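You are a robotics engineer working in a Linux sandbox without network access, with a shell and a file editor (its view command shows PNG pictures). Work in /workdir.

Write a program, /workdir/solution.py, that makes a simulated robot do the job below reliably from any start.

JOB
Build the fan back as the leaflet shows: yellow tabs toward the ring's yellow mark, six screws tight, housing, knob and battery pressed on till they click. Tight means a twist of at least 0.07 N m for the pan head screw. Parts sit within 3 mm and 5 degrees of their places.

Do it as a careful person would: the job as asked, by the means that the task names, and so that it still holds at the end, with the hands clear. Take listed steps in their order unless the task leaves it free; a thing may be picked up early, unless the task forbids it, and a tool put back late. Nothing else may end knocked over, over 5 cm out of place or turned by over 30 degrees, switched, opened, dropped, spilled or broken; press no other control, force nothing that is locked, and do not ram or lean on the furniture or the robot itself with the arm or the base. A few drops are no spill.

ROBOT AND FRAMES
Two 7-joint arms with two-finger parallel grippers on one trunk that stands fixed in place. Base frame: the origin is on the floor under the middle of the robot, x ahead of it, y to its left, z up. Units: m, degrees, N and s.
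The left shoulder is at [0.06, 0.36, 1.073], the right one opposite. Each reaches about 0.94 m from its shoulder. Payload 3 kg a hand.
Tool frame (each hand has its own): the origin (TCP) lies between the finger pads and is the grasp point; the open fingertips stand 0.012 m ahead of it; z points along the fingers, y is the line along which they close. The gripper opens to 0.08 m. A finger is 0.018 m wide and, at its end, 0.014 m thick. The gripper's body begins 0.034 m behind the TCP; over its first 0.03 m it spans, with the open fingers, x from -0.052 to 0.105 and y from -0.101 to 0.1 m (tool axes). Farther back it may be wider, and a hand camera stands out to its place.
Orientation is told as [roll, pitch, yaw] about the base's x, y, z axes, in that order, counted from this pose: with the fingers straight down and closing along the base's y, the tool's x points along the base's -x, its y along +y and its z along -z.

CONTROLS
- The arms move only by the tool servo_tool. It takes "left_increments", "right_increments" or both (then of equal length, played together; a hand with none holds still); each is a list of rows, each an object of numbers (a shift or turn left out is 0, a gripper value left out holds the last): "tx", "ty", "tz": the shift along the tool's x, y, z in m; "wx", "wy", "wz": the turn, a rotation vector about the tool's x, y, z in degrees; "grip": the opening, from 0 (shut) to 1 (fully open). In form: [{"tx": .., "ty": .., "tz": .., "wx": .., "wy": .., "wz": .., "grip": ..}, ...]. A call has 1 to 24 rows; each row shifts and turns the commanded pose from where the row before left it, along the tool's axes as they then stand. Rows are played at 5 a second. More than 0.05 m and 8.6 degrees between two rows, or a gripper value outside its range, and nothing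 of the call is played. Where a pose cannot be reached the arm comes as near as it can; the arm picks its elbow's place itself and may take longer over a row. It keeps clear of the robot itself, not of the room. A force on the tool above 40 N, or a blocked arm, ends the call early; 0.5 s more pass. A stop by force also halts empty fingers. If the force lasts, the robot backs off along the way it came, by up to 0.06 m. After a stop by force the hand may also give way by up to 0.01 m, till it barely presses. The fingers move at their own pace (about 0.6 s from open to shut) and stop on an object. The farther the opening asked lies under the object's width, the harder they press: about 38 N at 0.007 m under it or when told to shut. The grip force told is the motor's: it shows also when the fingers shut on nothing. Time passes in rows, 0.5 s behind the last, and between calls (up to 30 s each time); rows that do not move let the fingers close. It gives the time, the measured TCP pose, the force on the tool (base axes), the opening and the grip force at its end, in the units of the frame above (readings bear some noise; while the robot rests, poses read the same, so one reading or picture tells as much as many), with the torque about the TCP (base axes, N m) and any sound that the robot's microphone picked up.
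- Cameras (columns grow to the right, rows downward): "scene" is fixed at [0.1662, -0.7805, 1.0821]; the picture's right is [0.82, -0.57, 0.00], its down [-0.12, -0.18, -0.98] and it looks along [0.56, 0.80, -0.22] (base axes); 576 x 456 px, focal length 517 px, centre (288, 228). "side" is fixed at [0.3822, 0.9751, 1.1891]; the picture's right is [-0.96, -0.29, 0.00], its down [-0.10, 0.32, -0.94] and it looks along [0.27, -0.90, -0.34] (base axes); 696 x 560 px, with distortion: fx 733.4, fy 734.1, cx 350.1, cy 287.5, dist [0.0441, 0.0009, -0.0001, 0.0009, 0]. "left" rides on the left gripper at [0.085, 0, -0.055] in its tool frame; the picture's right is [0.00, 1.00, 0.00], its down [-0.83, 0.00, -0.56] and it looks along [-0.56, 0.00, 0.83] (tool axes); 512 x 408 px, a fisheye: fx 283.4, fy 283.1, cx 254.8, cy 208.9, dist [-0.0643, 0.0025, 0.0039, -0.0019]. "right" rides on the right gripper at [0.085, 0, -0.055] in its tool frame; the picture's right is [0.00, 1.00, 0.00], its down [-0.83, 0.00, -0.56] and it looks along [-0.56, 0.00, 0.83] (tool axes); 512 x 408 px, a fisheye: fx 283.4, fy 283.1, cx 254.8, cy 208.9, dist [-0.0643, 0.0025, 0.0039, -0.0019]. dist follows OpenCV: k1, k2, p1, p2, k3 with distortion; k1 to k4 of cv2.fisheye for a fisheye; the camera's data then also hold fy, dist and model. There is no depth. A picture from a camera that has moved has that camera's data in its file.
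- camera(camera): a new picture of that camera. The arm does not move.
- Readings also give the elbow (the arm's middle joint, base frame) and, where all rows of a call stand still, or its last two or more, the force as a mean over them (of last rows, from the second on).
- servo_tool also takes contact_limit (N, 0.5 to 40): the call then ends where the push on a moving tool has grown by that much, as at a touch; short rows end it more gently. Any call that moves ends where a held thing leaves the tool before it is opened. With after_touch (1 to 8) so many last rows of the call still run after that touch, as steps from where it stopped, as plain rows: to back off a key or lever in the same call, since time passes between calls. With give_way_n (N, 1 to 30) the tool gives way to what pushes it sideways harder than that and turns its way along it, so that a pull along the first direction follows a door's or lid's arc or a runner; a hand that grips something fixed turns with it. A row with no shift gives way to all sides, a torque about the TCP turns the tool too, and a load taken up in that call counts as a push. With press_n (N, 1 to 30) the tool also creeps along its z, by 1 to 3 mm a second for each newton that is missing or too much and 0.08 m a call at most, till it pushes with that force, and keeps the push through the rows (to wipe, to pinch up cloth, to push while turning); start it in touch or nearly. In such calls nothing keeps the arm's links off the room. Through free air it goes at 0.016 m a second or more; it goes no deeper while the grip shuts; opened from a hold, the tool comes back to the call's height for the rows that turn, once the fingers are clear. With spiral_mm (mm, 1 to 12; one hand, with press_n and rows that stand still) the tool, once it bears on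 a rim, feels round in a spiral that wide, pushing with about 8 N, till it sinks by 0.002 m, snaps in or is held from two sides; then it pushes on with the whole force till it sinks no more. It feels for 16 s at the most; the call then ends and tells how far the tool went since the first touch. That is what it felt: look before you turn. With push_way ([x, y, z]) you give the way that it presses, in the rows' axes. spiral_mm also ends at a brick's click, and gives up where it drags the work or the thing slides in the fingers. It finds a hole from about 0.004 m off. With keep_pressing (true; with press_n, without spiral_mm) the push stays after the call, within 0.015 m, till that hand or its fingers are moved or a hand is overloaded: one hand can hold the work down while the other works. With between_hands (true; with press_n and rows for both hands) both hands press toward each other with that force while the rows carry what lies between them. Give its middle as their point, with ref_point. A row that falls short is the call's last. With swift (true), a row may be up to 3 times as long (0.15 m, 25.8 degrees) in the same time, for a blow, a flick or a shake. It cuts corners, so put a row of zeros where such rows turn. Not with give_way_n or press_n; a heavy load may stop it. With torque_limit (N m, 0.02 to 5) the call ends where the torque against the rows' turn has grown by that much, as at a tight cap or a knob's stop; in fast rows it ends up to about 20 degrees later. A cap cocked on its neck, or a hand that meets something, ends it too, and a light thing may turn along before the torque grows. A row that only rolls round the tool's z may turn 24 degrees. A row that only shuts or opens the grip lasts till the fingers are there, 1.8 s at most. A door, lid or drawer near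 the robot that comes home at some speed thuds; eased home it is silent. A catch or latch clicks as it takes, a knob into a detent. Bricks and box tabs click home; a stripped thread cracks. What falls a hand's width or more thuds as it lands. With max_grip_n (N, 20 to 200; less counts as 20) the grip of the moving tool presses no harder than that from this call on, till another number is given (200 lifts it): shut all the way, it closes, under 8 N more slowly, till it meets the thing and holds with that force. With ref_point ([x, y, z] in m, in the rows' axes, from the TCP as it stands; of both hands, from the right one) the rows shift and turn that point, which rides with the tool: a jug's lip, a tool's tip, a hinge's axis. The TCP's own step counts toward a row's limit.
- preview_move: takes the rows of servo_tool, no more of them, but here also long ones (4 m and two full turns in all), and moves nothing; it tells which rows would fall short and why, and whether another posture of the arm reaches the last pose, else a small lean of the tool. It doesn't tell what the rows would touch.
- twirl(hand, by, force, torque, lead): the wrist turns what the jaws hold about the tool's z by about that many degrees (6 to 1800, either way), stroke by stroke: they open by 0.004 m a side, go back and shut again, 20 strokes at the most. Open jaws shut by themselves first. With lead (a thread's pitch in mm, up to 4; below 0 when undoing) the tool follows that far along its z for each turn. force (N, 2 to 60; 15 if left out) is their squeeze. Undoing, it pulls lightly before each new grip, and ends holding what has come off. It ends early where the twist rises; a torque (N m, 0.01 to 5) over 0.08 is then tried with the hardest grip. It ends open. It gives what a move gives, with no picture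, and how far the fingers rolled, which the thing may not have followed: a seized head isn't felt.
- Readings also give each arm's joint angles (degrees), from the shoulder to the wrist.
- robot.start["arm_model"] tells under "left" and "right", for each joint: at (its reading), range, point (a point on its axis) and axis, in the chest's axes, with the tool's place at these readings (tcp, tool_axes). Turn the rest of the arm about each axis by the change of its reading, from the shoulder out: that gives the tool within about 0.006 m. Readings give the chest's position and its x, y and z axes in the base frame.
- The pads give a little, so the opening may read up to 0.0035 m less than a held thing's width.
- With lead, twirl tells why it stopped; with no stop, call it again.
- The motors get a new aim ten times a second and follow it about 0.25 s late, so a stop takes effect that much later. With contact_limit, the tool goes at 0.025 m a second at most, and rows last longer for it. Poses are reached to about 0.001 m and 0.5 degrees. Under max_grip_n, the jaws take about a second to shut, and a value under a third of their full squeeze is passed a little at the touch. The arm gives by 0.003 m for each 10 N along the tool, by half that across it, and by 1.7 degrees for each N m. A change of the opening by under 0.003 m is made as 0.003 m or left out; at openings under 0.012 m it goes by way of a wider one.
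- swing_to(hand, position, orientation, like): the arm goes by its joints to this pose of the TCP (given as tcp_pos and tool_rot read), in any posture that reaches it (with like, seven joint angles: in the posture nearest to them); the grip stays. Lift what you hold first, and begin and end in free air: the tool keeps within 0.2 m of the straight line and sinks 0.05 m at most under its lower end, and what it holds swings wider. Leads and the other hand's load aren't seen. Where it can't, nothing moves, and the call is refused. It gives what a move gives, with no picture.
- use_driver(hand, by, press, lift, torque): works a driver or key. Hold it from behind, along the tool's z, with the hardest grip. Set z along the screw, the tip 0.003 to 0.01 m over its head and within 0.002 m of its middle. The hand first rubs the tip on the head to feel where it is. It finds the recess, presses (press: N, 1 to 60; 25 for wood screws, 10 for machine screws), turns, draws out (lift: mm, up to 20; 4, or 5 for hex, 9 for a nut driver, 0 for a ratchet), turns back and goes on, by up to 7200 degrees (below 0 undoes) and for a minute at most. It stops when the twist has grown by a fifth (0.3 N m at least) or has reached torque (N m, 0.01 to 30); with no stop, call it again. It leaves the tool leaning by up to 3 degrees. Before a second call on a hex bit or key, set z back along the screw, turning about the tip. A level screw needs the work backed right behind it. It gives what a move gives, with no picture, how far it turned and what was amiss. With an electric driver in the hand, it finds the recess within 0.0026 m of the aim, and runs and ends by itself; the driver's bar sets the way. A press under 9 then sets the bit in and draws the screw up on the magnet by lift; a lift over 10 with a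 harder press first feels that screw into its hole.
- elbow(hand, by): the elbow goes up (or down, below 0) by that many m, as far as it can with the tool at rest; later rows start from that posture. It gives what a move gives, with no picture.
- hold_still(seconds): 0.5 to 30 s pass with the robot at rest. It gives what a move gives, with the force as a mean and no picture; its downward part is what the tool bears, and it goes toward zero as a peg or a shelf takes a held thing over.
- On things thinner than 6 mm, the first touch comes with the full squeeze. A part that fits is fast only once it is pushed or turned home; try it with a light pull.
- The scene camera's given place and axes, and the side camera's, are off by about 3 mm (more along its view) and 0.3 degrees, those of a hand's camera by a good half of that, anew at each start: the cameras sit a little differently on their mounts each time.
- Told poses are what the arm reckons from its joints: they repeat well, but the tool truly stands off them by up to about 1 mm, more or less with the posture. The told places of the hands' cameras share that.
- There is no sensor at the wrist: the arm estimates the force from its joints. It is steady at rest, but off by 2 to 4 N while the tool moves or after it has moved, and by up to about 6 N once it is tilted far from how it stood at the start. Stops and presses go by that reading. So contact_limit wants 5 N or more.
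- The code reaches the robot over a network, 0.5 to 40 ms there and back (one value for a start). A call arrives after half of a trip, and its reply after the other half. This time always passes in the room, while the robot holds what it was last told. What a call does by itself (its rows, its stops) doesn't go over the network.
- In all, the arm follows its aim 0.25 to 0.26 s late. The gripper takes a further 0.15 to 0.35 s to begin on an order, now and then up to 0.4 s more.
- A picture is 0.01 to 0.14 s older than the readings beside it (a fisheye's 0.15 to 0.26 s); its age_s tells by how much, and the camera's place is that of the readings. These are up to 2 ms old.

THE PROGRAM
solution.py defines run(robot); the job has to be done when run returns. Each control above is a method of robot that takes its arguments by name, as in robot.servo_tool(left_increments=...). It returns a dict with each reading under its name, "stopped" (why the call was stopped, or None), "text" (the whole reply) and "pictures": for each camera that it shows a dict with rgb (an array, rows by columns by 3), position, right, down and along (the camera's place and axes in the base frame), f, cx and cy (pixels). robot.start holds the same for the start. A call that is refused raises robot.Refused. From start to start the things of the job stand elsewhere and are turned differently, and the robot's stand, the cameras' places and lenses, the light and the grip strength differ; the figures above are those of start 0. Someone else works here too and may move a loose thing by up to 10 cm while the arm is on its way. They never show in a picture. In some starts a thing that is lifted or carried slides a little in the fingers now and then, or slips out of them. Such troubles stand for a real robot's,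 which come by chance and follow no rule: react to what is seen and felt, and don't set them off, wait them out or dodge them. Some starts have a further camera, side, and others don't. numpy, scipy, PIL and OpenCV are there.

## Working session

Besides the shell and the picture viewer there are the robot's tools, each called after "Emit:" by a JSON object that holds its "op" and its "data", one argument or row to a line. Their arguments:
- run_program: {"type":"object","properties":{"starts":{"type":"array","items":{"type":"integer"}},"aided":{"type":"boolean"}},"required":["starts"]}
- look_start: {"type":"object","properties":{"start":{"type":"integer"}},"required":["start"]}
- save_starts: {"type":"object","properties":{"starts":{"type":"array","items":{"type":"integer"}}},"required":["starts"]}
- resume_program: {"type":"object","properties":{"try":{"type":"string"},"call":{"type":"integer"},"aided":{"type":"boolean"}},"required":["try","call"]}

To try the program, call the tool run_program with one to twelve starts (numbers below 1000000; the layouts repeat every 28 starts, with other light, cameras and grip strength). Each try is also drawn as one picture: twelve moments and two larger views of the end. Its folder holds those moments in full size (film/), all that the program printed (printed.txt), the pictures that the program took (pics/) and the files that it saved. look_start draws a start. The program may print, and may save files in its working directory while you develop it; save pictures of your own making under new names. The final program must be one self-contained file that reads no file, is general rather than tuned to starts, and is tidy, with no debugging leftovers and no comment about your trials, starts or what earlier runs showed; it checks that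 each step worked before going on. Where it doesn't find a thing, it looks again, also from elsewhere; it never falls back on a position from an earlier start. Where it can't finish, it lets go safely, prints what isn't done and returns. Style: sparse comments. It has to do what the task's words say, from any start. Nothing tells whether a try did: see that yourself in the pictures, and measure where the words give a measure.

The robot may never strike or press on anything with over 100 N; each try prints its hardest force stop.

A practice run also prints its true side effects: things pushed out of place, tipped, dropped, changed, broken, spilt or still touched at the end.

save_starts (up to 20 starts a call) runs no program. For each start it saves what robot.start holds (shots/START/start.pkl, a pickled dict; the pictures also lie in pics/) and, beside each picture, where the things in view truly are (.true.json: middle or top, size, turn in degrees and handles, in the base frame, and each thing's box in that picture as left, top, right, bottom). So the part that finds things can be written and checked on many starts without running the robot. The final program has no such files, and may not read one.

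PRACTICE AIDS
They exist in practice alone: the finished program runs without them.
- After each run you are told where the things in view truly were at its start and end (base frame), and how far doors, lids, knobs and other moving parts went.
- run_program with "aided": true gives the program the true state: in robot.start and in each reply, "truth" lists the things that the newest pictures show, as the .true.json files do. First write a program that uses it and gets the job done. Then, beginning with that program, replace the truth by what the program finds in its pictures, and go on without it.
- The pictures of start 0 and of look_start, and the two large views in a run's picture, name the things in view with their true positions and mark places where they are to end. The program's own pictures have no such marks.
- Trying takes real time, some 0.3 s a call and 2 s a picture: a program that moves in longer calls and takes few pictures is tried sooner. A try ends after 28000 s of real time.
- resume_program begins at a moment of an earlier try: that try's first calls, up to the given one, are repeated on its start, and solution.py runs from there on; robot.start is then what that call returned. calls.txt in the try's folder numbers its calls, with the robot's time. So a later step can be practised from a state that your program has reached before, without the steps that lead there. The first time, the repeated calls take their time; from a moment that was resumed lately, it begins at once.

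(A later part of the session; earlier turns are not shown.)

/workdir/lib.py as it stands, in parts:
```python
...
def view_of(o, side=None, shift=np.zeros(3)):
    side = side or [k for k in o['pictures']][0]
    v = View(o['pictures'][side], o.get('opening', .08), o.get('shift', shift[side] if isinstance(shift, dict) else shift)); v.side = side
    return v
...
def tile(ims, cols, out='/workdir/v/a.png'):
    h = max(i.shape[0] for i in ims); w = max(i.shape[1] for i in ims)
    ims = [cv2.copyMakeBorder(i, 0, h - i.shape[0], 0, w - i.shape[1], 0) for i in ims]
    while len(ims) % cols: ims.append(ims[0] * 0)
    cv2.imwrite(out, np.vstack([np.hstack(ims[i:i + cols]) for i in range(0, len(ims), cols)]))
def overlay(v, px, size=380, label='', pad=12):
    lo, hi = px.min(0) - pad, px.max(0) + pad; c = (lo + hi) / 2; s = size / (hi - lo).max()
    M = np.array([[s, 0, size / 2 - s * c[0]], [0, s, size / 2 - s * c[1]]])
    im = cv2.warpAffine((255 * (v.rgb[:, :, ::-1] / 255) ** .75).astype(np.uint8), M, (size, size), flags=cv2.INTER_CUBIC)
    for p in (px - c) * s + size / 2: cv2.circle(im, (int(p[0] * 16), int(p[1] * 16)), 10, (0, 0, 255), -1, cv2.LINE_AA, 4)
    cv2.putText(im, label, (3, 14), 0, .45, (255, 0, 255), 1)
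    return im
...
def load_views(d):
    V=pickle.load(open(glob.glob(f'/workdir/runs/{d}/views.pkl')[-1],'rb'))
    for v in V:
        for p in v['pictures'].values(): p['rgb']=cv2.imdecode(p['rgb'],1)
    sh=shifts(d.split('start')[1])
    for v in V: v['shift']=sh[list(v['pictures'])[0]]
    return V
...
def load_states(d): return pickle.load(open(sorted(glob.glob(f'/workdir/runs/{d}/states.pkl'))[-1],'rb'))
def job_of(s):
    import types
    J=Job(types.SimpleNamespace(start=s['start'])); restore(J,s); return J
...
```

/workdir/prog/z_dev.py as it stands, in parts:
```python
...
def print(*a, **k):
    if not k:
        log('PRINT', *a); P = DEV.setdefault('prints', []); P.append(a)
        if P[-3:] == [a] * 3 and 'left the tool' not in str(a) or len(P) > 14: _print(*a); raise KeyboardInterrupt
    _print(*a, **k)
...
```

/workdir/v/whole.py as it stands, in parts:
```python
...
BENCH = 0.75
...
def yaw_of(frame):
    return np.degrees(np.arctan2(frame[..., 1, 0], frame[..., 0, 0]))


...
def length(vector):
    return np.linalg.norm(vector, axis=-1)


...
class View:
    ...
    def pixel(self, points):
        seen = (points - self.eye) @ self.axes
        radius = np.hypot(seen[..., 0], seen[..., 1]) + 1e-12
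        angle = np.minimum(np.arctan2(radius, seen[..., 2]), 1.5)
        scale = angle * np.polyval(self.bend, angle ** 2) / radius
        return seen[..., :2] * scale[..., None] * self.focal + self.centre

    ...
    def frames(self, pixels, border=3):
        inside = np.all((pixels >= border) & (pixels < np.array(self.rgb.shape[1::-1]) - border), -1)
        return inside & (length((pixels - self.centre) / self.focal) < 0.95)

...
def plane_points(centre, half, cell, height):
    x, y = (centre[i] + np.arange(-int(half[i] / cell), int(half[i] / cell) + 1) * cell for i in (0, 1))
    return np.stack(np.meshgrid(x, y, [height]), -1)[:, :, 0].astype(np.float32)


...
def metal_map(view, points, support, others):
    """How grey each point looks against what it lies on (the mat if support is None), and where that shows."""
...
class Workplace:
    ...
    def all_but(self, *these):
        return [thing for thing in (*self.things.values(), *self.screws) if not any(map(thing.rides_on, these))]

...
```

```bash
cd /workdir && export OMP_NUM_THREADS=1 OPENBLAS_NUM_THREADS=1 && cat prog/b_view.py prog/b_wsight.py
```

```text
LENS = pose((0.085, 0, -0.055), turn((0, -34.22, 0)) @ turn((0, 0, 90)))


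class View:
    """A picture from a hand's fisheye camera."""

    def __init__(self, picture, opening, lens_shift):
        self.rgb = np.ascontiguousarray(picture['rgb']).astype(np.float32)
        self.axes = Rotation.from_matrix(np.array([picture[k] for k in ('right', 'down', 'along')]).T).as_matrix()
        self.tool, self.opening = pose(picture['position'], self.axes) @ inverse(LENS), opening
        self.eye = apply(self.tool, LENS[:3, 3] + lens_shift)
        self.focal = np.array([picture['f'], picture['fy']])
        self.centre = np.array([picture['cx'], picture['cy']]) - 0.5
        self.bend = np.array([*picture['dist'][3::-1], 1.0])
        self.log = np.log(cv2.GaussianBlur(self.rgb, (0, 0), 0.7) + 14)
        self.daylight = np.median(self.log[-8:, 200:312])

    def pixel(self, points):
        seen = (points - self.eye) @ self.axes
        radius = np.hypot(seen[..., 0], seen[..., 1]) + 1e-12
        angle = np.minimum(np.arctan2(radius, seen[..., 2]), 1.5)
        scale = angle * np.polyval(self.bend, angle ** 2) / radius
        return seen[..., :2] * scale[..., None] * self.focal + self.centre

    def ray(self, pixels):
        offset = (pixels - self.centre) / self.focal
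        angle = radius = length(offset) + 1e-12
        for _ in range(8):
            angle = radius / np.polyval(self.bend, np.minimum(angle, 1.5) ** 2)
        across = offset * (np.sin(angle) / radius)[..., None]
        return np.concatenate([across, np.cos(angle)[..., None]], -1) @ self.axes.T

    def point(self, pixels, height):
        ray = self.ray(pixels)
        return self.eye + ray * ((height - self.eye[2]) / ray[..., 2])[..., None]

    def frames(self, pixels, border=3):
        inside = np.all((pixels >= border) & (pixels < np.array(self.rgb.shape[1::-1]) - border), -1)
        return inside & (length((pixels - self.centre) / self.focal) < 0.95)

    def blank(self, mask, corners):
        cv2.fillConvexPoly(mask, cv2.convexHull(self.pixel(corners).astype(np.int32)), 0)

    @cached_property
    def open_pixels(self):
        """1 where the picture shows the room, 0 where it shows the hand itself or nothing."""
        pixels = np.dstack(np.meshgrid(*map(np.arange, self.rgb.shape[1::-1])))
        mask = self.frames(pixels).astype(np.uint8)
        mask[(self.ray(pixels) @ self.tool[:3, :3]) @ (0.36, 0, 0.93) < 0] = 0
        for solid in finger_solids(self.opening):
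            self.blank(mask, apply(self.tool, solid.points))
        return cv2.erode(mask, np.ones((7, 7), np.uint8)).astype(np.float32)

    @cached_property
    def colours(self):
        red, blue = self.log[..., 0] - self.log[..., 1], self.log[..., 2] - self.log[..., 1]
        light = self.log.mean(2) - self.daylight
        tests = {'blue': (blue > 0.19) & (red < -0.15), 'mat': red < -0.36, 'orange': red > 0.33,
                 'yellow': blue < -0.66, 'wood': (blue < -0.2) & (red > 0), 'pale': light > -0.12, 'grey': red < 9}
        label = np.argmax(list(tests.values()), 0)
        return {name: (label == i) * self.open_pixels for i, name in enumerate(tests)}

    def sample(self, image, points):
        return cv2.remap(image, self.pixel(points).astype(np.float32), None, cv2.INTER_LINEAR)


def edge_points(view, ends, inside, spacing):
    """Points along edges, with their normals in the picture, which point towards `inside`."""
    span = np.cumsum(np.append(0, np.minimum(length(np.diff(view.pixel(ends), axis=1))[:, 0], 500) + 1e-9))
    at = np.arange(spacing / 2, span[-1], spacing)
    index = np.searchsorted(span, at) - 1
    along = ends[index, 1] - ends[index, 0]
    points = ends[index, 0] + along * ((at - span[index]) / np.diff(span)[index])[:, None]
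    pixels = view.pixel(points)
    normals = (view.pixel(points + along * 0.01) - pixels)[:, ::-1] * (1, -1)
    inward = np.sum(normals * (view.pixel(points + (inside - points) * 0.01) - pixels), 1)
    return points, normals * (np.sign(inward) / length(normals))[:, None]


def visible_outline(view, solids, frame, others, spacing=3.0):
    """Points, normals and tones of the part of an outline that the view should show."""
    eye = apply(inverse(frame), view.eye)
    pieces = []
    for number, solid in enumerate(solids):
        if solid.tone is not None:
            inside = apply(frame, solid.points.mean(0))
            points, normals = edge_points(view, apply(frame, solid.outline(eye)), inside, spacing)
            pieces.append(np.hstack([points, normals, np.tile([*solid.tone, number], (len(points), 1))]))
    found = np.vstack(pieces)
    found = found[view.frames(view.pixel(found[:, :3]), 4)]
    column, row = view.pixel(found[:, :3]).astype(int).T
    found = found[view.open_pixels[row, column] > 0]
    for group, place in [(solids, frame)] + [(other.solids, other.pose) for other in others]:
        points, eye = apply(inverse(place), found[:, :3]), apply(inverse(place), view.eye)
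        hidden = np.zeros(len(found), bool)
        for number, solid in enumerate(group):
            if solid.opaque:
                hidden |= solid.hides(points, eye, 0.0002) & (found[:, 8] != number) if place is frame \
                    else solid.hides(points, eye, -0.001)
        found = found[~hidden]
    return found[:, :3], found[:, 3:5], found[:, 5:8]


def edge_strength(view, points, normals, tones, reach, step):
    """From 0 to 1, how much of an edge there is at each step along each normal."""
    offsets = np.arange(-reach, reach + 1) * step
    line = view.pixel(points)[:, None] + normals[:, None] * offsets[:, None]
    colour = sum(cv2.remap(view.rgb, (line + side * normals[:, None, ::-1] * (1, -1)).astype(np.float32), None,
                           cv2.INTER_LINEAR, borderMode=cv2.BORDER_REPLICATE) for side in (-1, 0, 1)) / 3
    level = ndimage.gaussian_filter1d(colour, 2.5 / step, 1) + 14
    rise = ndimage.gaussian_filter1d(colour, 0.7 / step, 1, order=1) / step / level
    grey = rise.mean(2)
    either = np.sqrt(grey ** 2 + 3 * np.sum((rise - grey[..., None]) ** 2, 2))
    signed = np.maximum(np.einsum('ijk,ik->ij', rise, tones), 0)
    strength = np.where(tones.any(1)[:, None], signed, either) * level.mean(2)
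    return strength / (ndimage.maximum_filter1d(strength, int(5 / step) | 1, 1) + 0.04 * level.mean(2))


def align(outline, frame, views, motions, pivot=(0, 0, 0)):
    """Moves a frame by up to each of the motions (shift, turn) until its outline lies on edges."""
    motions = np.array(motions, float)
    count, rounds = {2: (25, 4), 3: (15, 4), 4: (9, 4), 6: (5, 7)}[len(motions)]
    trials = np.array(list(product(np.linspace(-1, 1, count), repeat=len(motions))), np.float32)
    trials = trials[length(trials) < 1.6]
    for _ in range(rounds):
        centre, score, total = apply(frame, pivot), np.zeros(len(trials)), 0
        for view in views:
            points, normals, tones = outline(view, frame)
            if len(points) < 6:
                continue
            points, normals, tones = (a[::len(a) // 400 + 1] for a in (points, normals, tones))
            moves = motions[:, None, :3] + np.cross(np.radians(motions[:, None, 3:]), points - centre)
            rates = np.sum((view.pixel(points + moves * 0.01) - view.pixel(points)) * normals, 2) * 100
            widest = np.abs(rates).sum(0).max()
            step = np.clip(widest / 30, 0.12, 1.0)
            reach = int((widest + 6) / step)
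            strength = edge_strength(view, points, normals, tones, reach, step)
            blur = np.median(length(rates.T)) / count / step
            strength = ndimage.gaussian_filter1d(strength, max(0.6 * blur, 0.01), 1)
            score += strength[np.arange(len(points)), np.rint(trials @ rates / step).astype(int) + reach].sum(1)
            total += len(points)
        if not total:
            return frame, 0.0
        move = trials[np.argmax(score / total - 0.002 * length(trials) ** 2)] @ motions
        frame = shifted(swivelled(frame, centre, move[3:]), move[:3])
        motions = motions / min(count / 3.3, 3.3)
    return frame, score.max() / total


def sliding(shift, yaw=0):
    return [(shift, 0, 0, 0, 0, 0), (0, shift, 0, 0, 0, 0)] + [(0, 0, 0, 0, 0, yaw)] * bool(yaw)


def fit(solids, frame, views, motions, others=(), pivot=(0, 0, 0), radius=np.inf):
    """Aligns the part of a thing's outline that lies within the radius of its pivot."""
    def outline(view, trial):
        found = visible_outline(view, solids, trial, others, 3.0 if np.isinf(radius) else 1.0)
        return [column[length(found[0] - apply(trial, pivot)) < radius] for column in found]
    return align(outline, frame, views, motions, pivot)


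PAD_EDGES = np.array([[(9.9, 40.5, 8.8), (9.9, 48.5, 8.8)], [(9.9, 49.2, 7.9), (9.9, 49.2, -5.1)],
                      [(9.9, 47.3, -6.9), (9.9, 40.0, -14.6)], [(9.9, 38.5, -15.3), (9.9, 33.5, -15.3)]]) / 1000
PAD_MIDDLE = np.array((9, 41, -3)) / 1000


def lens_shift(view):
    """How far a camera sits from its told place, from where it shows the pads of the open fingers."""
    def pads(_, tool):
        found = [edge_points(view, apply(tool, PAD_EDGES * side), apply(tool, PAD_MIDDLE * side), 1.5)
                 for side in ((1, 1, 1), (1, -1, 1))]
        points, normals = map(np.vstack, zip(*found))
        return points, normals, np.tile(DARK, (len(points), 1))
    axes = view.tool[:3, :3]
    motions = [(*axes @ shift, 0, 0, 0) for shift in [(0, .007, 0), (.004, 0, .0055), (-.008, 0, .006)]]
    return (view.tool - align(pads, view.tool, [view], motions)[0])[:3, 3] @ axes


def plane_points(centre, half, cell, height):
    x, y = (centre[i] + np.arange(-int(half[i] / cell), int(half[i] / cell) + 1) * cell for i in (0, 1))
    return np.stack(np.meshgrid(x, y, [height]), -1)[:, :, 0].astype(np.float32)


def shadow(view, corners, points):
    """The polygon that a solid covers in a horizontal grid, in sixteenths of a cell."""
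    drop = np.maximum(view.eye[2] - corners[:, 2], 0.01)
    cast = view.eye + (corners - view.eye) * ((view.eye[2] - points[0, 0, 2]) / drop)[:, None]
    cell = points[0, 1, 0] - points[0, 0, 0]
    return cv2.convexHull(np.rint((cast - points[0, 0])[:, :2] / cell * 16).astype(np.int32))


def unhidden(view, points, others):
    """1 at the points of a horizontal grid that none of the others hides."""
    clear = np.ones(points.shape[:2], np.uint8)
    for thing in others:
        frame = thing.pose
        for solid in thing.solids:
            corners = apply(frame, solid.points)
            if corners[:, 2].max() > points[0, 0, 2] - 0.002:
                corners[:, 2] = np.maximum(corners[:, 2], points[0, 0, 2] - 0.003)
                cv2.fillConvexPoly(clear, shadow(view, corners, points), 0, shift=4)
    return clear


def votes(views, points, colour, others):
    """For each point, how many views show that colour, the mat, and anything at all."""
    return sum(view.sample(np.dstack([view.colours[colour], view.colours['mat'], view.open_pixels]), points)
               * unhidden(view, points, others)[..., None] for view in views)


def off_mat(views, points, others):
    """Where the views show neither the mat nor one of the others, specks aside."""
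    _, mat, seen = np.moveaxis(votes(views, points, 'mat', others), 2, 0)
    return ndimage.binary_opening(mat < 0.4 * seen, np.ones((5, 5)))


def backdrop(points, foreign, behind):
    """Wedges that cover what stands at the back of the mat, such as the leaflet."""
    wedges = []
    for line, taken in zip(points[::3], foreign[::3] & (points[::3, :, 0] > behind)):
        if taken.any():
            x, y, _ = line[taken.argmax()]
            wedges.append(Solid([(x + back, y + side, BENCH + up) for side in (-0.02, 0.02)
                                 for back, up in ((-0.005, 0), (0.17, 0.27), (0.2, 0.27), (0.2, 0))]))
    return wedges


# The colours of each kind's cross-sections, by their height in mm.
CUES = {
    'block': [(12, 'blue')], 'full stand': [(62, 'wood'), (135, 'orange'), (160, 'yellow'), (212, 'orange')],
    'ring': [(20, 'grey'), (27.4, 'yellow')],
    'guard': [(66, 'yellow'), (66, 'grey')], 'housing': [(14, 'grey')], 'battery': [(16, 'grey'), (38, 'grey')],
    'handle': [(1.5, 'grey'), (39, 'grey')], 'knob': [(10, 'orange')],
}


def likely_poses(kind, views, centre, half, floor, others, count=4):
    """The best matches of a kind's cross-sections with the colours seen."""
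    cell, yaws = 0.003, np.arange(0, 360, 10 if kind != 'knob' else 360)
    radius = radius_of(SHAPES[kind]) + 0.012
    scores = 0
    for height, colour in CUES[kind]:
        points = plane_points(centre, half, cell, floor + height / 1000)
        seen = votes(views, points, colour, others)
        seen = seen[..., 0] / (seen @ np.float32([0.7, 1.7, 0.3]) + 0.1)
        patch = plane_points((0, 0), (radius, radius), cell, height / 1000)
        inside = np.any([solid.distance(patch) < 0 for solid in SHAPES[kind]
                         if solid.tone and (solid.tone == YELLOW) == (colour == 'yellow')], 0)
        border = ndimage.binary_dilation(inside, iterations=3) & ~inside
        pattern = (inside / inside.sum() - border / border.sum()).astype(np.float32)
        middle = (len(pattern) // 2,) * 2
        scores += np.array([cv2.filter2D(seen, -1, cv2.warpAffine(
            pattern, cv2.getRotationMatrix2D(middle, -float(yaw), 1), pattern.shape)) for yaw in yaws])
    scores /= len(CUES[kind])
    for _ in range(count):
        k, row, column = np.unravel_index(scores.argmax(), scores.shape)
        yield flat([*points[row, column, :2], floor], yaws[k]), scores[k, row, column]
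        scores[np.abs(wrap(yaws - yaws[k])) < 45, max(row - 6, 0):row + 7, max(column - 6, 0):column + 7] = -1


def best_views(views, point, count=4):
    seeing = [view for view in views if view.sample(view.open_pixels, point[None, None])[0, 0] > 0.5]
    return sorted(seeing, key=lambda view: length(view.eye - point))[:count]


def find(kind, views, centre, half, floor, others):
    """The pose of a thing of that kind in the region."""
    solids, results = SHAPES[kind], []
    for frame, match in likely_poses(kind, views, centre, half, floor, others):
        if match > (0.3 if kind in PARTS else 0.2):
            for shift in (max(0.01, radius_of(solids) / 10), 0.006):
                frame, score = fit(solids, frame, best_views(views, frame[:3, 3]), sliding(shift, 7), others)
            results.append((score + 0.3 * match, score, match, frame))
    if results:
        _, score, match, frame = max(results, key=lambda result: result[0])
        note('find', kind, [np.round(r[1:3], 2).tolist() for r in results])
        if score > (0.45 if kind in ('guard', 'ring') else 0.53):
            return frame
    return NOWHERE


def unexplained(kind, views, centre, half, cell, others):
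    """A grid in space, how surely something of the kind's colour is at each point, and its height over the others."""
    grid = np.array([plane_points(centre, half, cell, height) for height in np.arange(BENCH, BENCH + 0.17, cell)])
    colour = CUES[kind][0][1]
    alike = [thing for thing in others if colour == 'grey' or thing.kind in ('driver', 'stand', 'backdrop')]
    total = 0
    for view in views:
        free, colours = view.open_pixels.copy(), view.colours
        for thing in alike:
            for solid in thing.solids[thing.kind in ('jig', 'guard'):]:
                view.blank(free, apply(thing.pose, solid.points))
        free = cv2.erode(free, np.ones((5, 5)))
        like = ndimage.grey_opening(colours[colour], 4)
        unlike = colours['mat'] + colours['wood'] if colour == 'grey' else 1 - like
        total += view.sample(np.dstack([like * free, unlike * free]), grid.reshape(-1, *grid.shape[2:]))
    relief = Relief(others)
    heights = grid[..., 2] - relief.layers[1][tuple(np.moveaxis(relief.cells(grid[0]), -1, 0))]
    return grid, (total[..., 0] / (total @ (1, 4) + 1)).reshape(heights.shape) * (heights >= 0), heights


def stray_spots(kind, views, centre, half, others):
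    """Up to three places where something of the kind's colour lies that is none of the others."""
    grid, filled, heights = unexplained(kind, views, centre, half, 0.005, others)
    amount = ndimage.grey_opening((filled * (heights < (0.1 if kind == 'guard' else 0.02))).max(0), 2) ** 3
    for _ in range(3):
        smooth = ndimage.gaussian_filter(amount, 1 if kind == 'knob' else 3)
        if smooth.max() > 0.08:
            peak = grid[0].reshape(-1, 3)[smooth.argmax()]
            near = amount * (length(grid[0] - peak) < min(1.8 * radius_of(SHAPES[kind]), 0.13))
            yield np.average(grid.reshape(-1, 3), 0, (near * filled ** 3).ravel())
            amount -= near


def fill_poses(kind, grid, filled, random):
    """For each attitude, the poses in which the kind best fills what is filled in the grid."""
    solids = [solid for solid in SHAPES[kind] if kind != 'guard' or solid.tone == YELLOW]
    middle = np.array({'guard': (-0.08, 0, 0.065), 'handle': (-0.011, 0, 0.023)}.get(kind, middle_of(kind)))
    cell = grid[1, 0, 0, 2] - grid[0, 0, 0, 2]
    probes = random.uniform(-1, 1, (40000, 3)) * min(radius_of(solids) + 0.012, 0.07)
    depth = np.min([solid.distance(probes + middle) for solid in solids], 0)
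    probes = np.vstack([probes[(-0.006 < depth) & (depth < 0)][:150], probes[(0.002 < depth) & (depth < 0.009)][:150]])
    weights = np.append(np.ones(len(probes) - 150), np.full(150, -0.4))
    for axes in (RESTS[name][:3, :3] for name in attitudes(kind)):
        yaws = random.uniform(0, 360, (3000, 1))
        offsets = random.choice(probes[:-150], (3000, 1)) @ axes.T @ turn(-yaws * UP)
        trials = np.hstack([random.choice(grid[filled > 0.7 * filled.max()], 3000) - offsets[:, 0], yaws])
        for spread in 0.75 ** np.arange(10):
            trials = random.normal(trials, spread * np.array((0.008, 0.008, 0.008, 10)))
            points = probes @ axes.T @ turn(-trials[:, 3:] * UP) + trials[:, None, :3]
            scores = weights @ ndimage.map_coordinates(filled, ((points - grid[0, 0, 0]) / cell).T[::-1], order=1)
            trials = np.tile(trials[np.argsort(-scores)[:25]], (20, 1))
        leans = (0, -11, 11) if kind == 'guard' else (0,)
        for yaw, *lean in product(range(0, 360, 90 if kind == 'knob' else 180), leans, leans, [0]):
            yield flat(trials[0, :3], trials[0, 3] + yaw) @ pose(axes=turn(lean) @ axes) @ pose(-middle)


def find_stray(kind, views, close_ups, spot, others, random):
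    """The pose of a part that lies near the spot in any attitude."""
    solids, relief, results = SHAPES[kind], Relief(others), [(0, NOWHERE)]
    motions = np.diag((0.006, 0.006, 0.006, 10, 10, 10))
    grid, filled, _ = unexplained(kind, views + close_ups * 2, spot, (radius_of(solids) + 0.03,) * 2, 0.002, others)
    for frame in fill_poses(kind, grid, filled, random) if filled.any() else ():
        for allowed, doubt in ((motions[[0, 1, 2, 5]], 0.45), (motions, 0.49)):
            frame = fit(solids, frame, close_ups, allowed, others, middle_of(kind))[0]
            score = np.mean([fit(solids, frame, [view], sliding(0.002), others)[1] for view in close_ups])
            count = sum(len(visible_outline(view, solids, frame, others)[0]) for view in close_ups)
            points = apply(frame, shape_points(kind))
            if score > doubt + 0.03 and relief.gaps(points)[3] < 0.008 and points[:, 2].min() > BENCH - 0.005:
                results.append(((score - doubt) * count ** (1 if kind == 'knob' else 0.3), settled(kind, frame)))
                note('fallen', kind, frame, score, count, results[-1][0])
    return max(results, key=lambda result: result[0])[1]


def hole_offset(view, mouth):
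    """How far from that point the view shows the dark disc of a screw hole; None if it shows none."""
    cell = 0.0002
    disc = np.clip((length(plane_points((0, 0), (0.0042, 0.0042), cell, 0)) - 0.00265) / (2 * cell), -1, 1)
    blue = view.sample(view.rgb[..., 2], plane_points(mouth, (0.012, 0.012), cell, mouth[2]))
    match = cv2.matchTemplate(blue, disc.astype(np.float32), cv2.TM_CCOEFF_NORMED)
    _, best, _, place = cv2.minMaxLoc(match)
    return np.append(np.subtract(place, len(match) // 2) * cell, 0) if best > 0.75 else None


def label_is_reversed(view, battery):
    """The battery's taller and bluer line of lettering belongs on its +y half."""
    top = view.sample(view.rgb, apply(battery, plane_points((0, 0), (0.02, 0.018), 0.0003, 0.044)))
    ink = ndimage.white_tophat(top, (1, 21, 1)).mean(1)
    halves = np.array_split(ink - np.percentile(ink, 15, 0) + 1e-6, 2)
    return np.argmax([half[:, 2].sum() / half[:, 1].max() for half in halves]) == 0


def rose_with_bit(before, after):
    """Whether what lies on both sides of the driver's tip has moved with the hand between two views."""
    def texture(view, tool):
        light = view.sample(view.log.mean(2), apply(pose(tool[:3, 3], turn(UP * tool_angles(tool)[2])), points))
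        return (light - cv2.GaussianBlur(light, (0, 0), 4)).ravel()
    points = np.vstack([plane_points((0.008, side), (0.016, 0.012), 0.001, -0.196) for side in (-0.02, 0.02)])
    textures = [texture(before, before.tool), texture(after, after.tool), texture(after, before.tool)]
    _, moved, stayed = np.corrcoef(textures)[0]
    note('likeness', moved.round(2), stayed.round(2))
    return moved > stayed


def metal_map(view, points, support, others):
    """How grey each point looks against what it lies on (the mat if support is None), and where that shows."""
    cell = points[0, 1, 0] - points[0, 0, 0]
    clear = unhidden(view, points, others)
    if support is not None:
        fittings = [solid for solid in support.solids[1:] if solid.tone != DARK]
        clear &= unhidden(view, points, [Thing(support.kind, support.pose, fittings)])
        corners = apply(support.pose, shape_points('ring') if support.kind == 'ring' else support.solids[0].points)
        top = shadow(view, corners[corners[:, 2] > top_of(support) - 0.005], points)
        clear &= cv2.fillConvexPoly(np.zeros_like(clear), top, 1, shift=4)
    clear = cv2.erode(clear, np.ones((int(0.0024 / cell) + 2 | 1,) * 2, np.uint8)) > 0
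    clear &= view.sample(view.open_pixels, points) > 0.99
    rgb = view.sample(view.rgb, points) + 3
    if support is not None and support.kind in ('guard', 'ring') and clear.any():
        pale = ndimage.grey_opening(rgb.min(2) - np.ptp(rgb, axis=2), int(0.0012 / cell) | 1)
        usual = max(np.percentile(pale[clear], 75), 0.12 * np.exp(view.daylight))
        return np.clip(pale / usual - 1, 0, 0.85) * clear, clear
    colour = 'mat' if support is None else 'blue' if support.kind == 'block' else 'wood'
    ground = clear & (view.sample(view.colours[colour], points) > 0.9)
    if ground.sum() < 50:
        return np.zeros(clear.shape, np.float32), ground
    tint = rgb / rgb.sum(2, keepdims=True)
    usual = np.median(tint[ground], 0)
    return np.clip((tint - usual) @ (1 / 3 - usual) / np.sum((1 / 3 - usual) ** 2), 0, 0.85) * clear, clear


def top_of(support):
    return BENCH if support is None else support.place[2] + support.solids[0].points[:, 2].max()


def screw_spots(views, centre, half, support, others):
    """Places where the views show a speck of metal, the clearest first."""
    points = plane_points(centre, half, 0.001, top_of(support) + 0.003)
    metal, weight = 0, 1e-6
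    for view in views:
        grey, clear = metal_map(view, points, support, others)
        worth = clear * (view.eye[2] - BENCH) ** 2 / length(points - view.eye) ** 5 / 20
        metal, weight = metal + cv2.GaussianBlur(grey, (0, 0), 1.5) * worth, weight + worth
    metal = metal / (weight + 0.05)
    labels, _ = ndimage.label(metal > 0.33)
    spots = []
    for number, area in enumerate(ndimage.find_objects(labels), 1):
        amount = metal[area] * (labels[area] == number)
        if amount.sum() > 12 and max(amount.shape) < 42:
            spots.append((amount.sum(), np.tensordot(amount, points[area], 2) / amount.sum()))
    note('spots', [int(s[0]) for s in spots])
    return [spot for _, spot in sorted(spots, key=lambda item: -item[0])]


def fit_screw(view, spot, support, others, likely='lying screw'):
    """The pose of a screw near the spot, and how well it matches."""
    floor = top_of(support)
    points = plane_points(spot, (0.03, 0.03), 0.0003, floor + 0.003)
    metal, clear = metal_map(view, points, support, others)
    clear &= ~ndimage.maximum_filter(ndimage.minimum_filter(metal > 0.35, 40), 70)
    nearby = cv2.GaussianBlur(metal * clear, (0, 0), 9) * np.exp(-(length(points - spot) / 0.025) ** 2)
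    if nearby.max() < 0.12:
        return None, 0.0
    middle = np.append(points.reshape(-1, 3)[nearby.argmax(), :2], floor)
    clear &= length(points - middle) < 0.018

    def placed(x, build):
        return build(middle + (x[0] / 1000, x[1] / 1000, 0), *np.multiply(x[2:], 10))

    def mismatch(x, build=lying_screw):
        drawn = np.zeros(metal.shape, np.uint8)
        for solid in SHAPES['screw']:
            corners = np.maximum(apply(placed(x, build), solid.points), (-np.inf, -np.inf, floor))
            cv2.fillConvexPoly(drawn, shadow(view, corners, points), 255, cv2.LINE_AA, 4)
        drawn = cv2.GaussianBlur(drawn.astype(np.float32), (0, 0), 1.5)
        if not drawn[clear].any() or not np.ptp(metal[clear]):
            return 0.0
        return -np.corrcoef(drawn[clear], metal[clear])[0, 1] * (drawn[clear].sum() / drawn.sum()) ** 0.3

    x, y, heading = min(([*turn(UP * yaw)[:2, 0], yaw / 10] for yaw in range(0, 360, 15)), key=mismatch)
    starts = [([x, y, heading], lying_screw, 0), ([x * 4, y * 4, heading + 18], lying_screw, 0),
              ([0, 0], inverted_screw, 0)]
    if support is not None and support.kind == 'block':
        offsets = (apply(support.pose, np.array(BLOCK_HOLES) / 1000) - middle)[:, :2] * 1000
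        starts += [(offset, standing_screw, 0.04) for offset in offsets if length(offset) < 14]
    results = []
    for start, build, bonus in starts:
        result = minimize(mismatch, start, (build,), 'Nelder-Mead', options={
            'initial_simplex': np.vstack([start, start + np.eye(len(start))]), 'xatol': 0.03, 'fatol': 1e-3})
        if build is not standing_screw or length(result.x - start) < 6:
            results.append((placed(start if build is standing_screw else result.x, build), bonus - result.fun))
    note('screw fit', [round(r[1], 2) for r in results])
    return max(results, key=lambda result: result[1] + 0.03 * (attitude('screw', result[0]) == likely))
```

```bash
cd /workdir && export OMP_NUM_THREADS=1 OPENBLAS_NUM_THREADS=1 && cat > t81.py <<'E'
from lib import *
V=load_views('056_start388'); p=np.array([.605,-.214,.754]); ims=[]
for i,o in enumerate(V[:28]):
    v=view_of(o); px=v.pixel(p)
    if v.frames(px,10): ims.append(overlay(v,v.pixel(p[None]+[[0,0,.02]]),240,'v%d %.2f %s'%(i,length(v.eye-p),(v.eye-p)[:2].round(2)),36))
tile(ims,6)
E
(ulimit -v 3500000; python3 t81.py)
```

```text
(no output)
```

View /workdir/v/a.png

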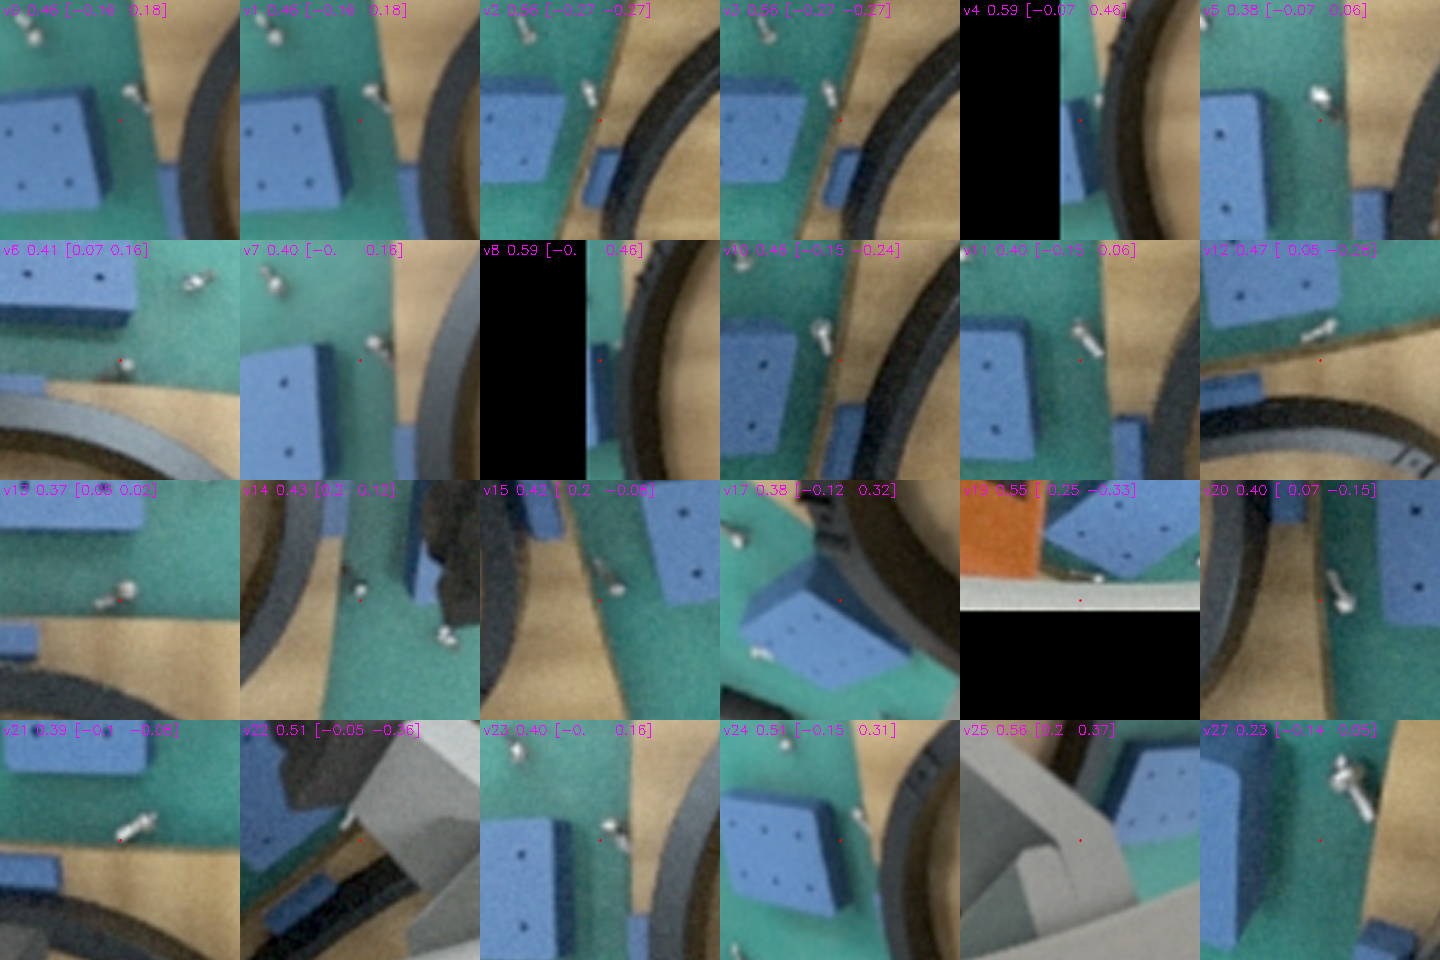

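```bash
cd /workdir && export OMP_NUM_THREADS=1 OPENBLAS_NUM_THREADS=1 && cat prog/z_dev.py | cut -c1-220 | head -100
```

```text
import pickle, base64, zlib, sys, traceback, time
DEV = {'job': None, 'log': open('log.txt', 'w'), 'views': [], 'states': [], 'events': [], 'calls': 0, 'truth': {}}
NAMES = {'control housing': 'housing', 'domed wire guard': 'guard', 'electric cross screwdriver': 'driver', 'pan head screw': 'screw', 'ribbed speed knob': 'knob', 'short carry handle': 'handle', 'small battery': 'batter
MID = {'housing': .0165, 'guard': .037, 'driver': .153, 'screw': .009, 'knob': .0085, 'handle': .023, 'battery': .022, 'ring': .016}
def mm(v): return (np.asarray(v) * 1000).round(1).tolist()
def log(*a):
    print('%d %.0f' % (DEV['calls'], DEV['job'].link.reply['clock']), *a, file=DEV['log'], flush=True)
def err(thing, frame=None):
    frame = thing.pose if frame is None else frame; T = DEV['job'].link.reply.get('truth', [])
    if thing.kind == 'driver':
        return ['tiperr %s ax %s' % (mm(np.array(t['pivot']) - frame[:3, 3]), t['axis'][:2] + [t['now']]) for t in T if t['name'].endswith('shaft')]
    c = apply(frame, (0, 0, MID.get(thing.kind, 0))); T = [t for t in T if NAMES.get(t['name']) == thing.kind]
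    if not T: return ''
    t = min(T, key=lambda t: length(t['centre'] - c))
    return 'err %s yaw %.1f tilt %s' % (mm(t['centre'] - c), 0 if thing.kind in ('screw', 'knob') else wrap(t.get('yaw', 0) - yaw_of(frame)), t.get('tilt'))
def state(J):
    ref = lambda c: None if c is None else c.side if isinstance(c, Hand) else c.kind
    return dict(things=[(t.kind, t.local, ref(t.carrier)) for t in J.all_but()], foreign=J.foreign, hand=J.hand.side,
                hands={k: (h.aim, h.lens_shift, tuple(h.grasp) if h.grasp else None) for k, h in J.hands.items()}, calls=DEV['calls'],
                sets={k: set(v) for k, v in vars(J).items() if isinstance(v, set)}, start={k: v for k, v in J.link.reply.items() if k != 'pictures'})
def restore(J, s):
    L = [Thing(k, NOWHERE if l[0, 3] == 9 else l, [] if k == 'backdrop' else None) for k, l, _ in s['things']]
    J.things = {t.kind: t for t in L if t.kind != 'screw'}; J.screws = [t for t in L if t.kind == 'screw']
    for t, (_, _, c) in zip(L, s['things']): t.carrier = {**J.hands, **J.things}.get(c)
    J.floor = plane_points(J['jig'].place, (0.45, 0.7), 0.005, BENCH); J.foreign = s['foreign']
    J['backdrop'].solids = backdrop(J.floor, J.foreign, J['jig'].place[0] + 0.16)
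    J.in_doubt = False; J.hand = J.hands[s['hand']]; vars(J).update({k: set(v) for k, v in s['sets'].items()})
    for k, (a, l, g) in s['hands'].items(): h = J.hands[k]; h.aim, h.lens_shift, h.grasp = a, l, g and Grasp(*g)
def note(what, *a):
    J = DEV['job']; h = J.hand
    if what == 'step':
        log('STEP', *a); DEV['states'].append({**state(J), 'step': a})
        if a[0] == STOP: raise KeyboardInterrupt
    elif what == 'plan': log(' plan', attitude(a[0].kind, a[0].pose), mm(a[0].place), a[1].hand and a[1].hand.side, '%.1f' % a[1].cost, 'direct' if a[2] else 'detour', a[1].hand and tool_angles(a[0].pose @ a[1].grasp.bef
    elif what == 'update':
        log('  see', a[0].kind, 'v%d' % a[1].number, '%.2f' % a[3], *([] if a[2] is None else [mm(a[2][:3, 3] - a[0].place), '%.1f' % wrap(yaw_of(a[2]) - yaw_of(a[0].pose)), err(a[0], a[2])]), DEV.pop('fit', ''))
        DEV['events'].append(dict(what=what, index=(J.all_but() + [a[0]]).index(a[0]), view=a[1].number, frame=a[2], score=a[3], **state(J)))
    elif what == 'picture': DEV['events'].append(dict(what=a[0], view=a[1].number, **state(J))); log('  picture', a[0], a[1].number)
    elif what == 'gripped': log('  gripped w %.1f' % (h.width * 1000), 'z %.1f' % ((h.pose - a[0].pose @ a[1].before)[2, 3] * 1000), err(a[0], h.pose @ inverse(a[1].after)))
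    elif what in ('brought', 'sunk', 'felt', 'driven'):
        log('  ' + what, mm(a[0].place - a[1][:3, 3]), 'F', h.reading('contact_force').round().tolist(), h.reading('wrist_torque').round(2).tolist() if what == 'driven' else '', 'w %.1f' % (h.width * 1000), err(a[0]), to
    elif what == 'held':
        log('  held', a[0].kind, 'v%d %.2f' % (a[1].number, a[3]), 'moved', mm(a[4]), mm(a[2][:3, 3] - a[0].place), '%.1f' % angle_between(a[2], a[0].pose), err(a[0], a[2]))
        DEV['events'].append(dict(what=what, index=J.all_but().index(a[0]), view=a[1].number, frame=a[2], score=a[3], **state(J)))
    elif what == 'fallen': DEV.setdefault('fallen', []).append((round(float(a[4]), 2), attitude(a[0], a[1])[:3], round(float(a[2]), 2)))
    elif what == 'examined': log('  examined', attitude(a[0].kind, a[1]), 'v%d' % (len(DEV['views']) - 3), mm(a[1][:3, 3]), 'tilt %.0f' % np.degrees(np.arccos(np.clip(a[1][2, 2], -1, 1))), err(a[0], a[1]), sorted(DEV.pop
    elif what == 'swinging': DEV['swing'] = J.link.reply['clock'], np.abs(h.reading('joint angles') - a[0]).max()
    elif what == 'swung':
        t = J.link.reply['clock'] - DEV['swing'][0] - DEV['think']
        if t > 2.0 + DEV['swing'][1] / 40: log('  slow swing %.1f s for %.0f' % (t, DEV['swing'][1]))
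        d = h.reading('joint angles') - a[1]
        if np.abs(d).max() > 6 or apart(h.pose, a[0]) > .003: log('  swung off', d.round(), mm(apart(h.pose, a[0])))
    elif what == 'route':
        if len(a[0]) > 2: log('  route via', len(a[0]) - 2)
    elif what == 'screws': log('  screws', [(round(float(s), 2), *([] if f is None else [attitude('screw', f)[0], *(apply(f, (0, 0, .009))[:2] * 1000).round().astype(int).tolist()])) for f, s in a[0]])
    elif what == 'screw fit': DEV['fit'] = [float(x) for x in a[0]]
    else: log(' ', what, *[np.round(x, 1).tolist() if what == 'reach' else x for x in a])
_call, _picture, _init, _run, _print = Link.call, Hand.picture, Job.__init__, run, print
def call(self, name, **k):
    DEV['calls'] += 1; DEV['think'] = time.process_time() - DEV.get('cpu', 0); r = _call(self, name, **k); DEV['cpu'] = time.process_time()
    for t in r.get('truth', []): DEV['truth'][t['name']] = t
    x = [l for l in r['text'].split('\n') if 'heard' in l or 'reach' in l or 'stopped' in l and 'as much as was asked' not in l]
    if x: log('   !', ' / '.join(x).replace('; the commanded pose is now the measured one', '')[:170])
    return r
def picture(self):
    v = _picture(self); v.number = len(DEV['views'])
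    DEV['views'].append(dict(pictures={self.side: self.link.reply['pictures'][self.side]}, opening=v.opening, shift=self.lens_shift, truth=self.link.reply.get('truth', [])))
    return v
def init(self, robot):
    s = RESUME and pickle.loads(zlib.decompress(base64.b64decode(RESUME)))
    if s: robot.start.update({**s['start'], **robot.start})
    _init(self, robot); DEV['job'] = self
    if s: restore(self, s); DEV['calls'] = s['calls']
def print(*a, **k):
    if not k:
        log('PRINT', *a); P = DEV.setdefault('prints', []); P.append(a)
        if P[-3:] == [a] * 3 and 'left the tool' not in str(a) or len(P) > 14: _print(*a); raise KeyboardInterrupt
    _print(*a, **k)
_attempt = Job.attempt
def attempt(self, step, *a):
    n = step.__name__
    if RESUME and (n in ('stand_screw_ahead', 'clear_jig') and 'guard' in self.mounted or n == 'mount' and a[0] in self.mounted or n == 'present' and a[0] is HANDLE_HOLES and 'handle' in self.mounted): return
    return _attempt(self, step, *a)
Link.call, Hand.picture, Job.__init__, Job.attempt = call, picture, init, attempt
def run(robot):
    t = time.process_time()
    try: _run(robot)
    except KeyboardInterrupt: pass
    except Exception: print(traceback.format_exc()[-900:])
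    log('END cpu %.0f' % (time.process_time() - t)); DEV['states'].append({**state(DEV['job']), 'step': ('end',)})
    pickle.dump({k: DEV[k] for k in ('states', 'events', 'truth')}, open('states.pkl', 'wb'))
    for v in DEV['views']:
        for p in v['pictures'].values(): p['rgb'] = cv2.imencode('.jpg', np.ascontiguousarray(p['rgb']), [1, 97, cv2.IMWRITE_JPEG_SAMPLING_FACTOR, cv2.IMWRITE_JPEG_SAMPLING_FACTOR_444])[1]
    pickle.dump(DEV['views'], open('views.pkl', 'wb'))
```

```bash
cd /workdir && export OMP_NUM_THREADS=1 OPENBLAS_NUM_THREADS=1 && cat > t82.py <<'E'
from lib import *
V=load_views('056_start388'); S=load_states('056_start388'); J=job_of(S['states'][0]); J.screws=[]
print(J['jig'].place, yaw_of(J['jig'].pose), J['block'].place)
ims=[]
for idx in (range(8,16), [*range(8,16),*range(19,26)]):
    views=[view_of(V[i]) for i in idx]
    points=plane_points((.62,-.24),(.12,.08),.001,BENCH+.003); metal,weight=0,1e-6
    for view in views:
        grey,clear=metal_map(view,points,None,J.all_but())
        worth = clear * (view.eye[2] - BENCH) ** 2 / length(points - view.eye) ** 5 / 20
        metal, weight = metal + cv2.GaussianBlur(grey, (0, 0), 1.5) * worth, weight + worth
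        if len(idx)==8: ims.append(cv2.resize(np.dstack([(~clear)*90,grey*255,grey*255]).astype(np.uint8),None,fx=2,fy=2))
    m=metal/(weight+.05)
    ims.append(cv2.resize(np.dstack([m*255,m*255,np.where(m>.33,255,m*255)]).astype(np.uint8),None,fx=2,fy=2))
tile(ims[1:],3)
E
(ulimit -v 3500000; python3 t82.py)
```

```text
[ 0.65328951 -0.04843049  0.75      ] -89.88062442074248 [ 0.62525197 -0.28666626  0.75      ]
```

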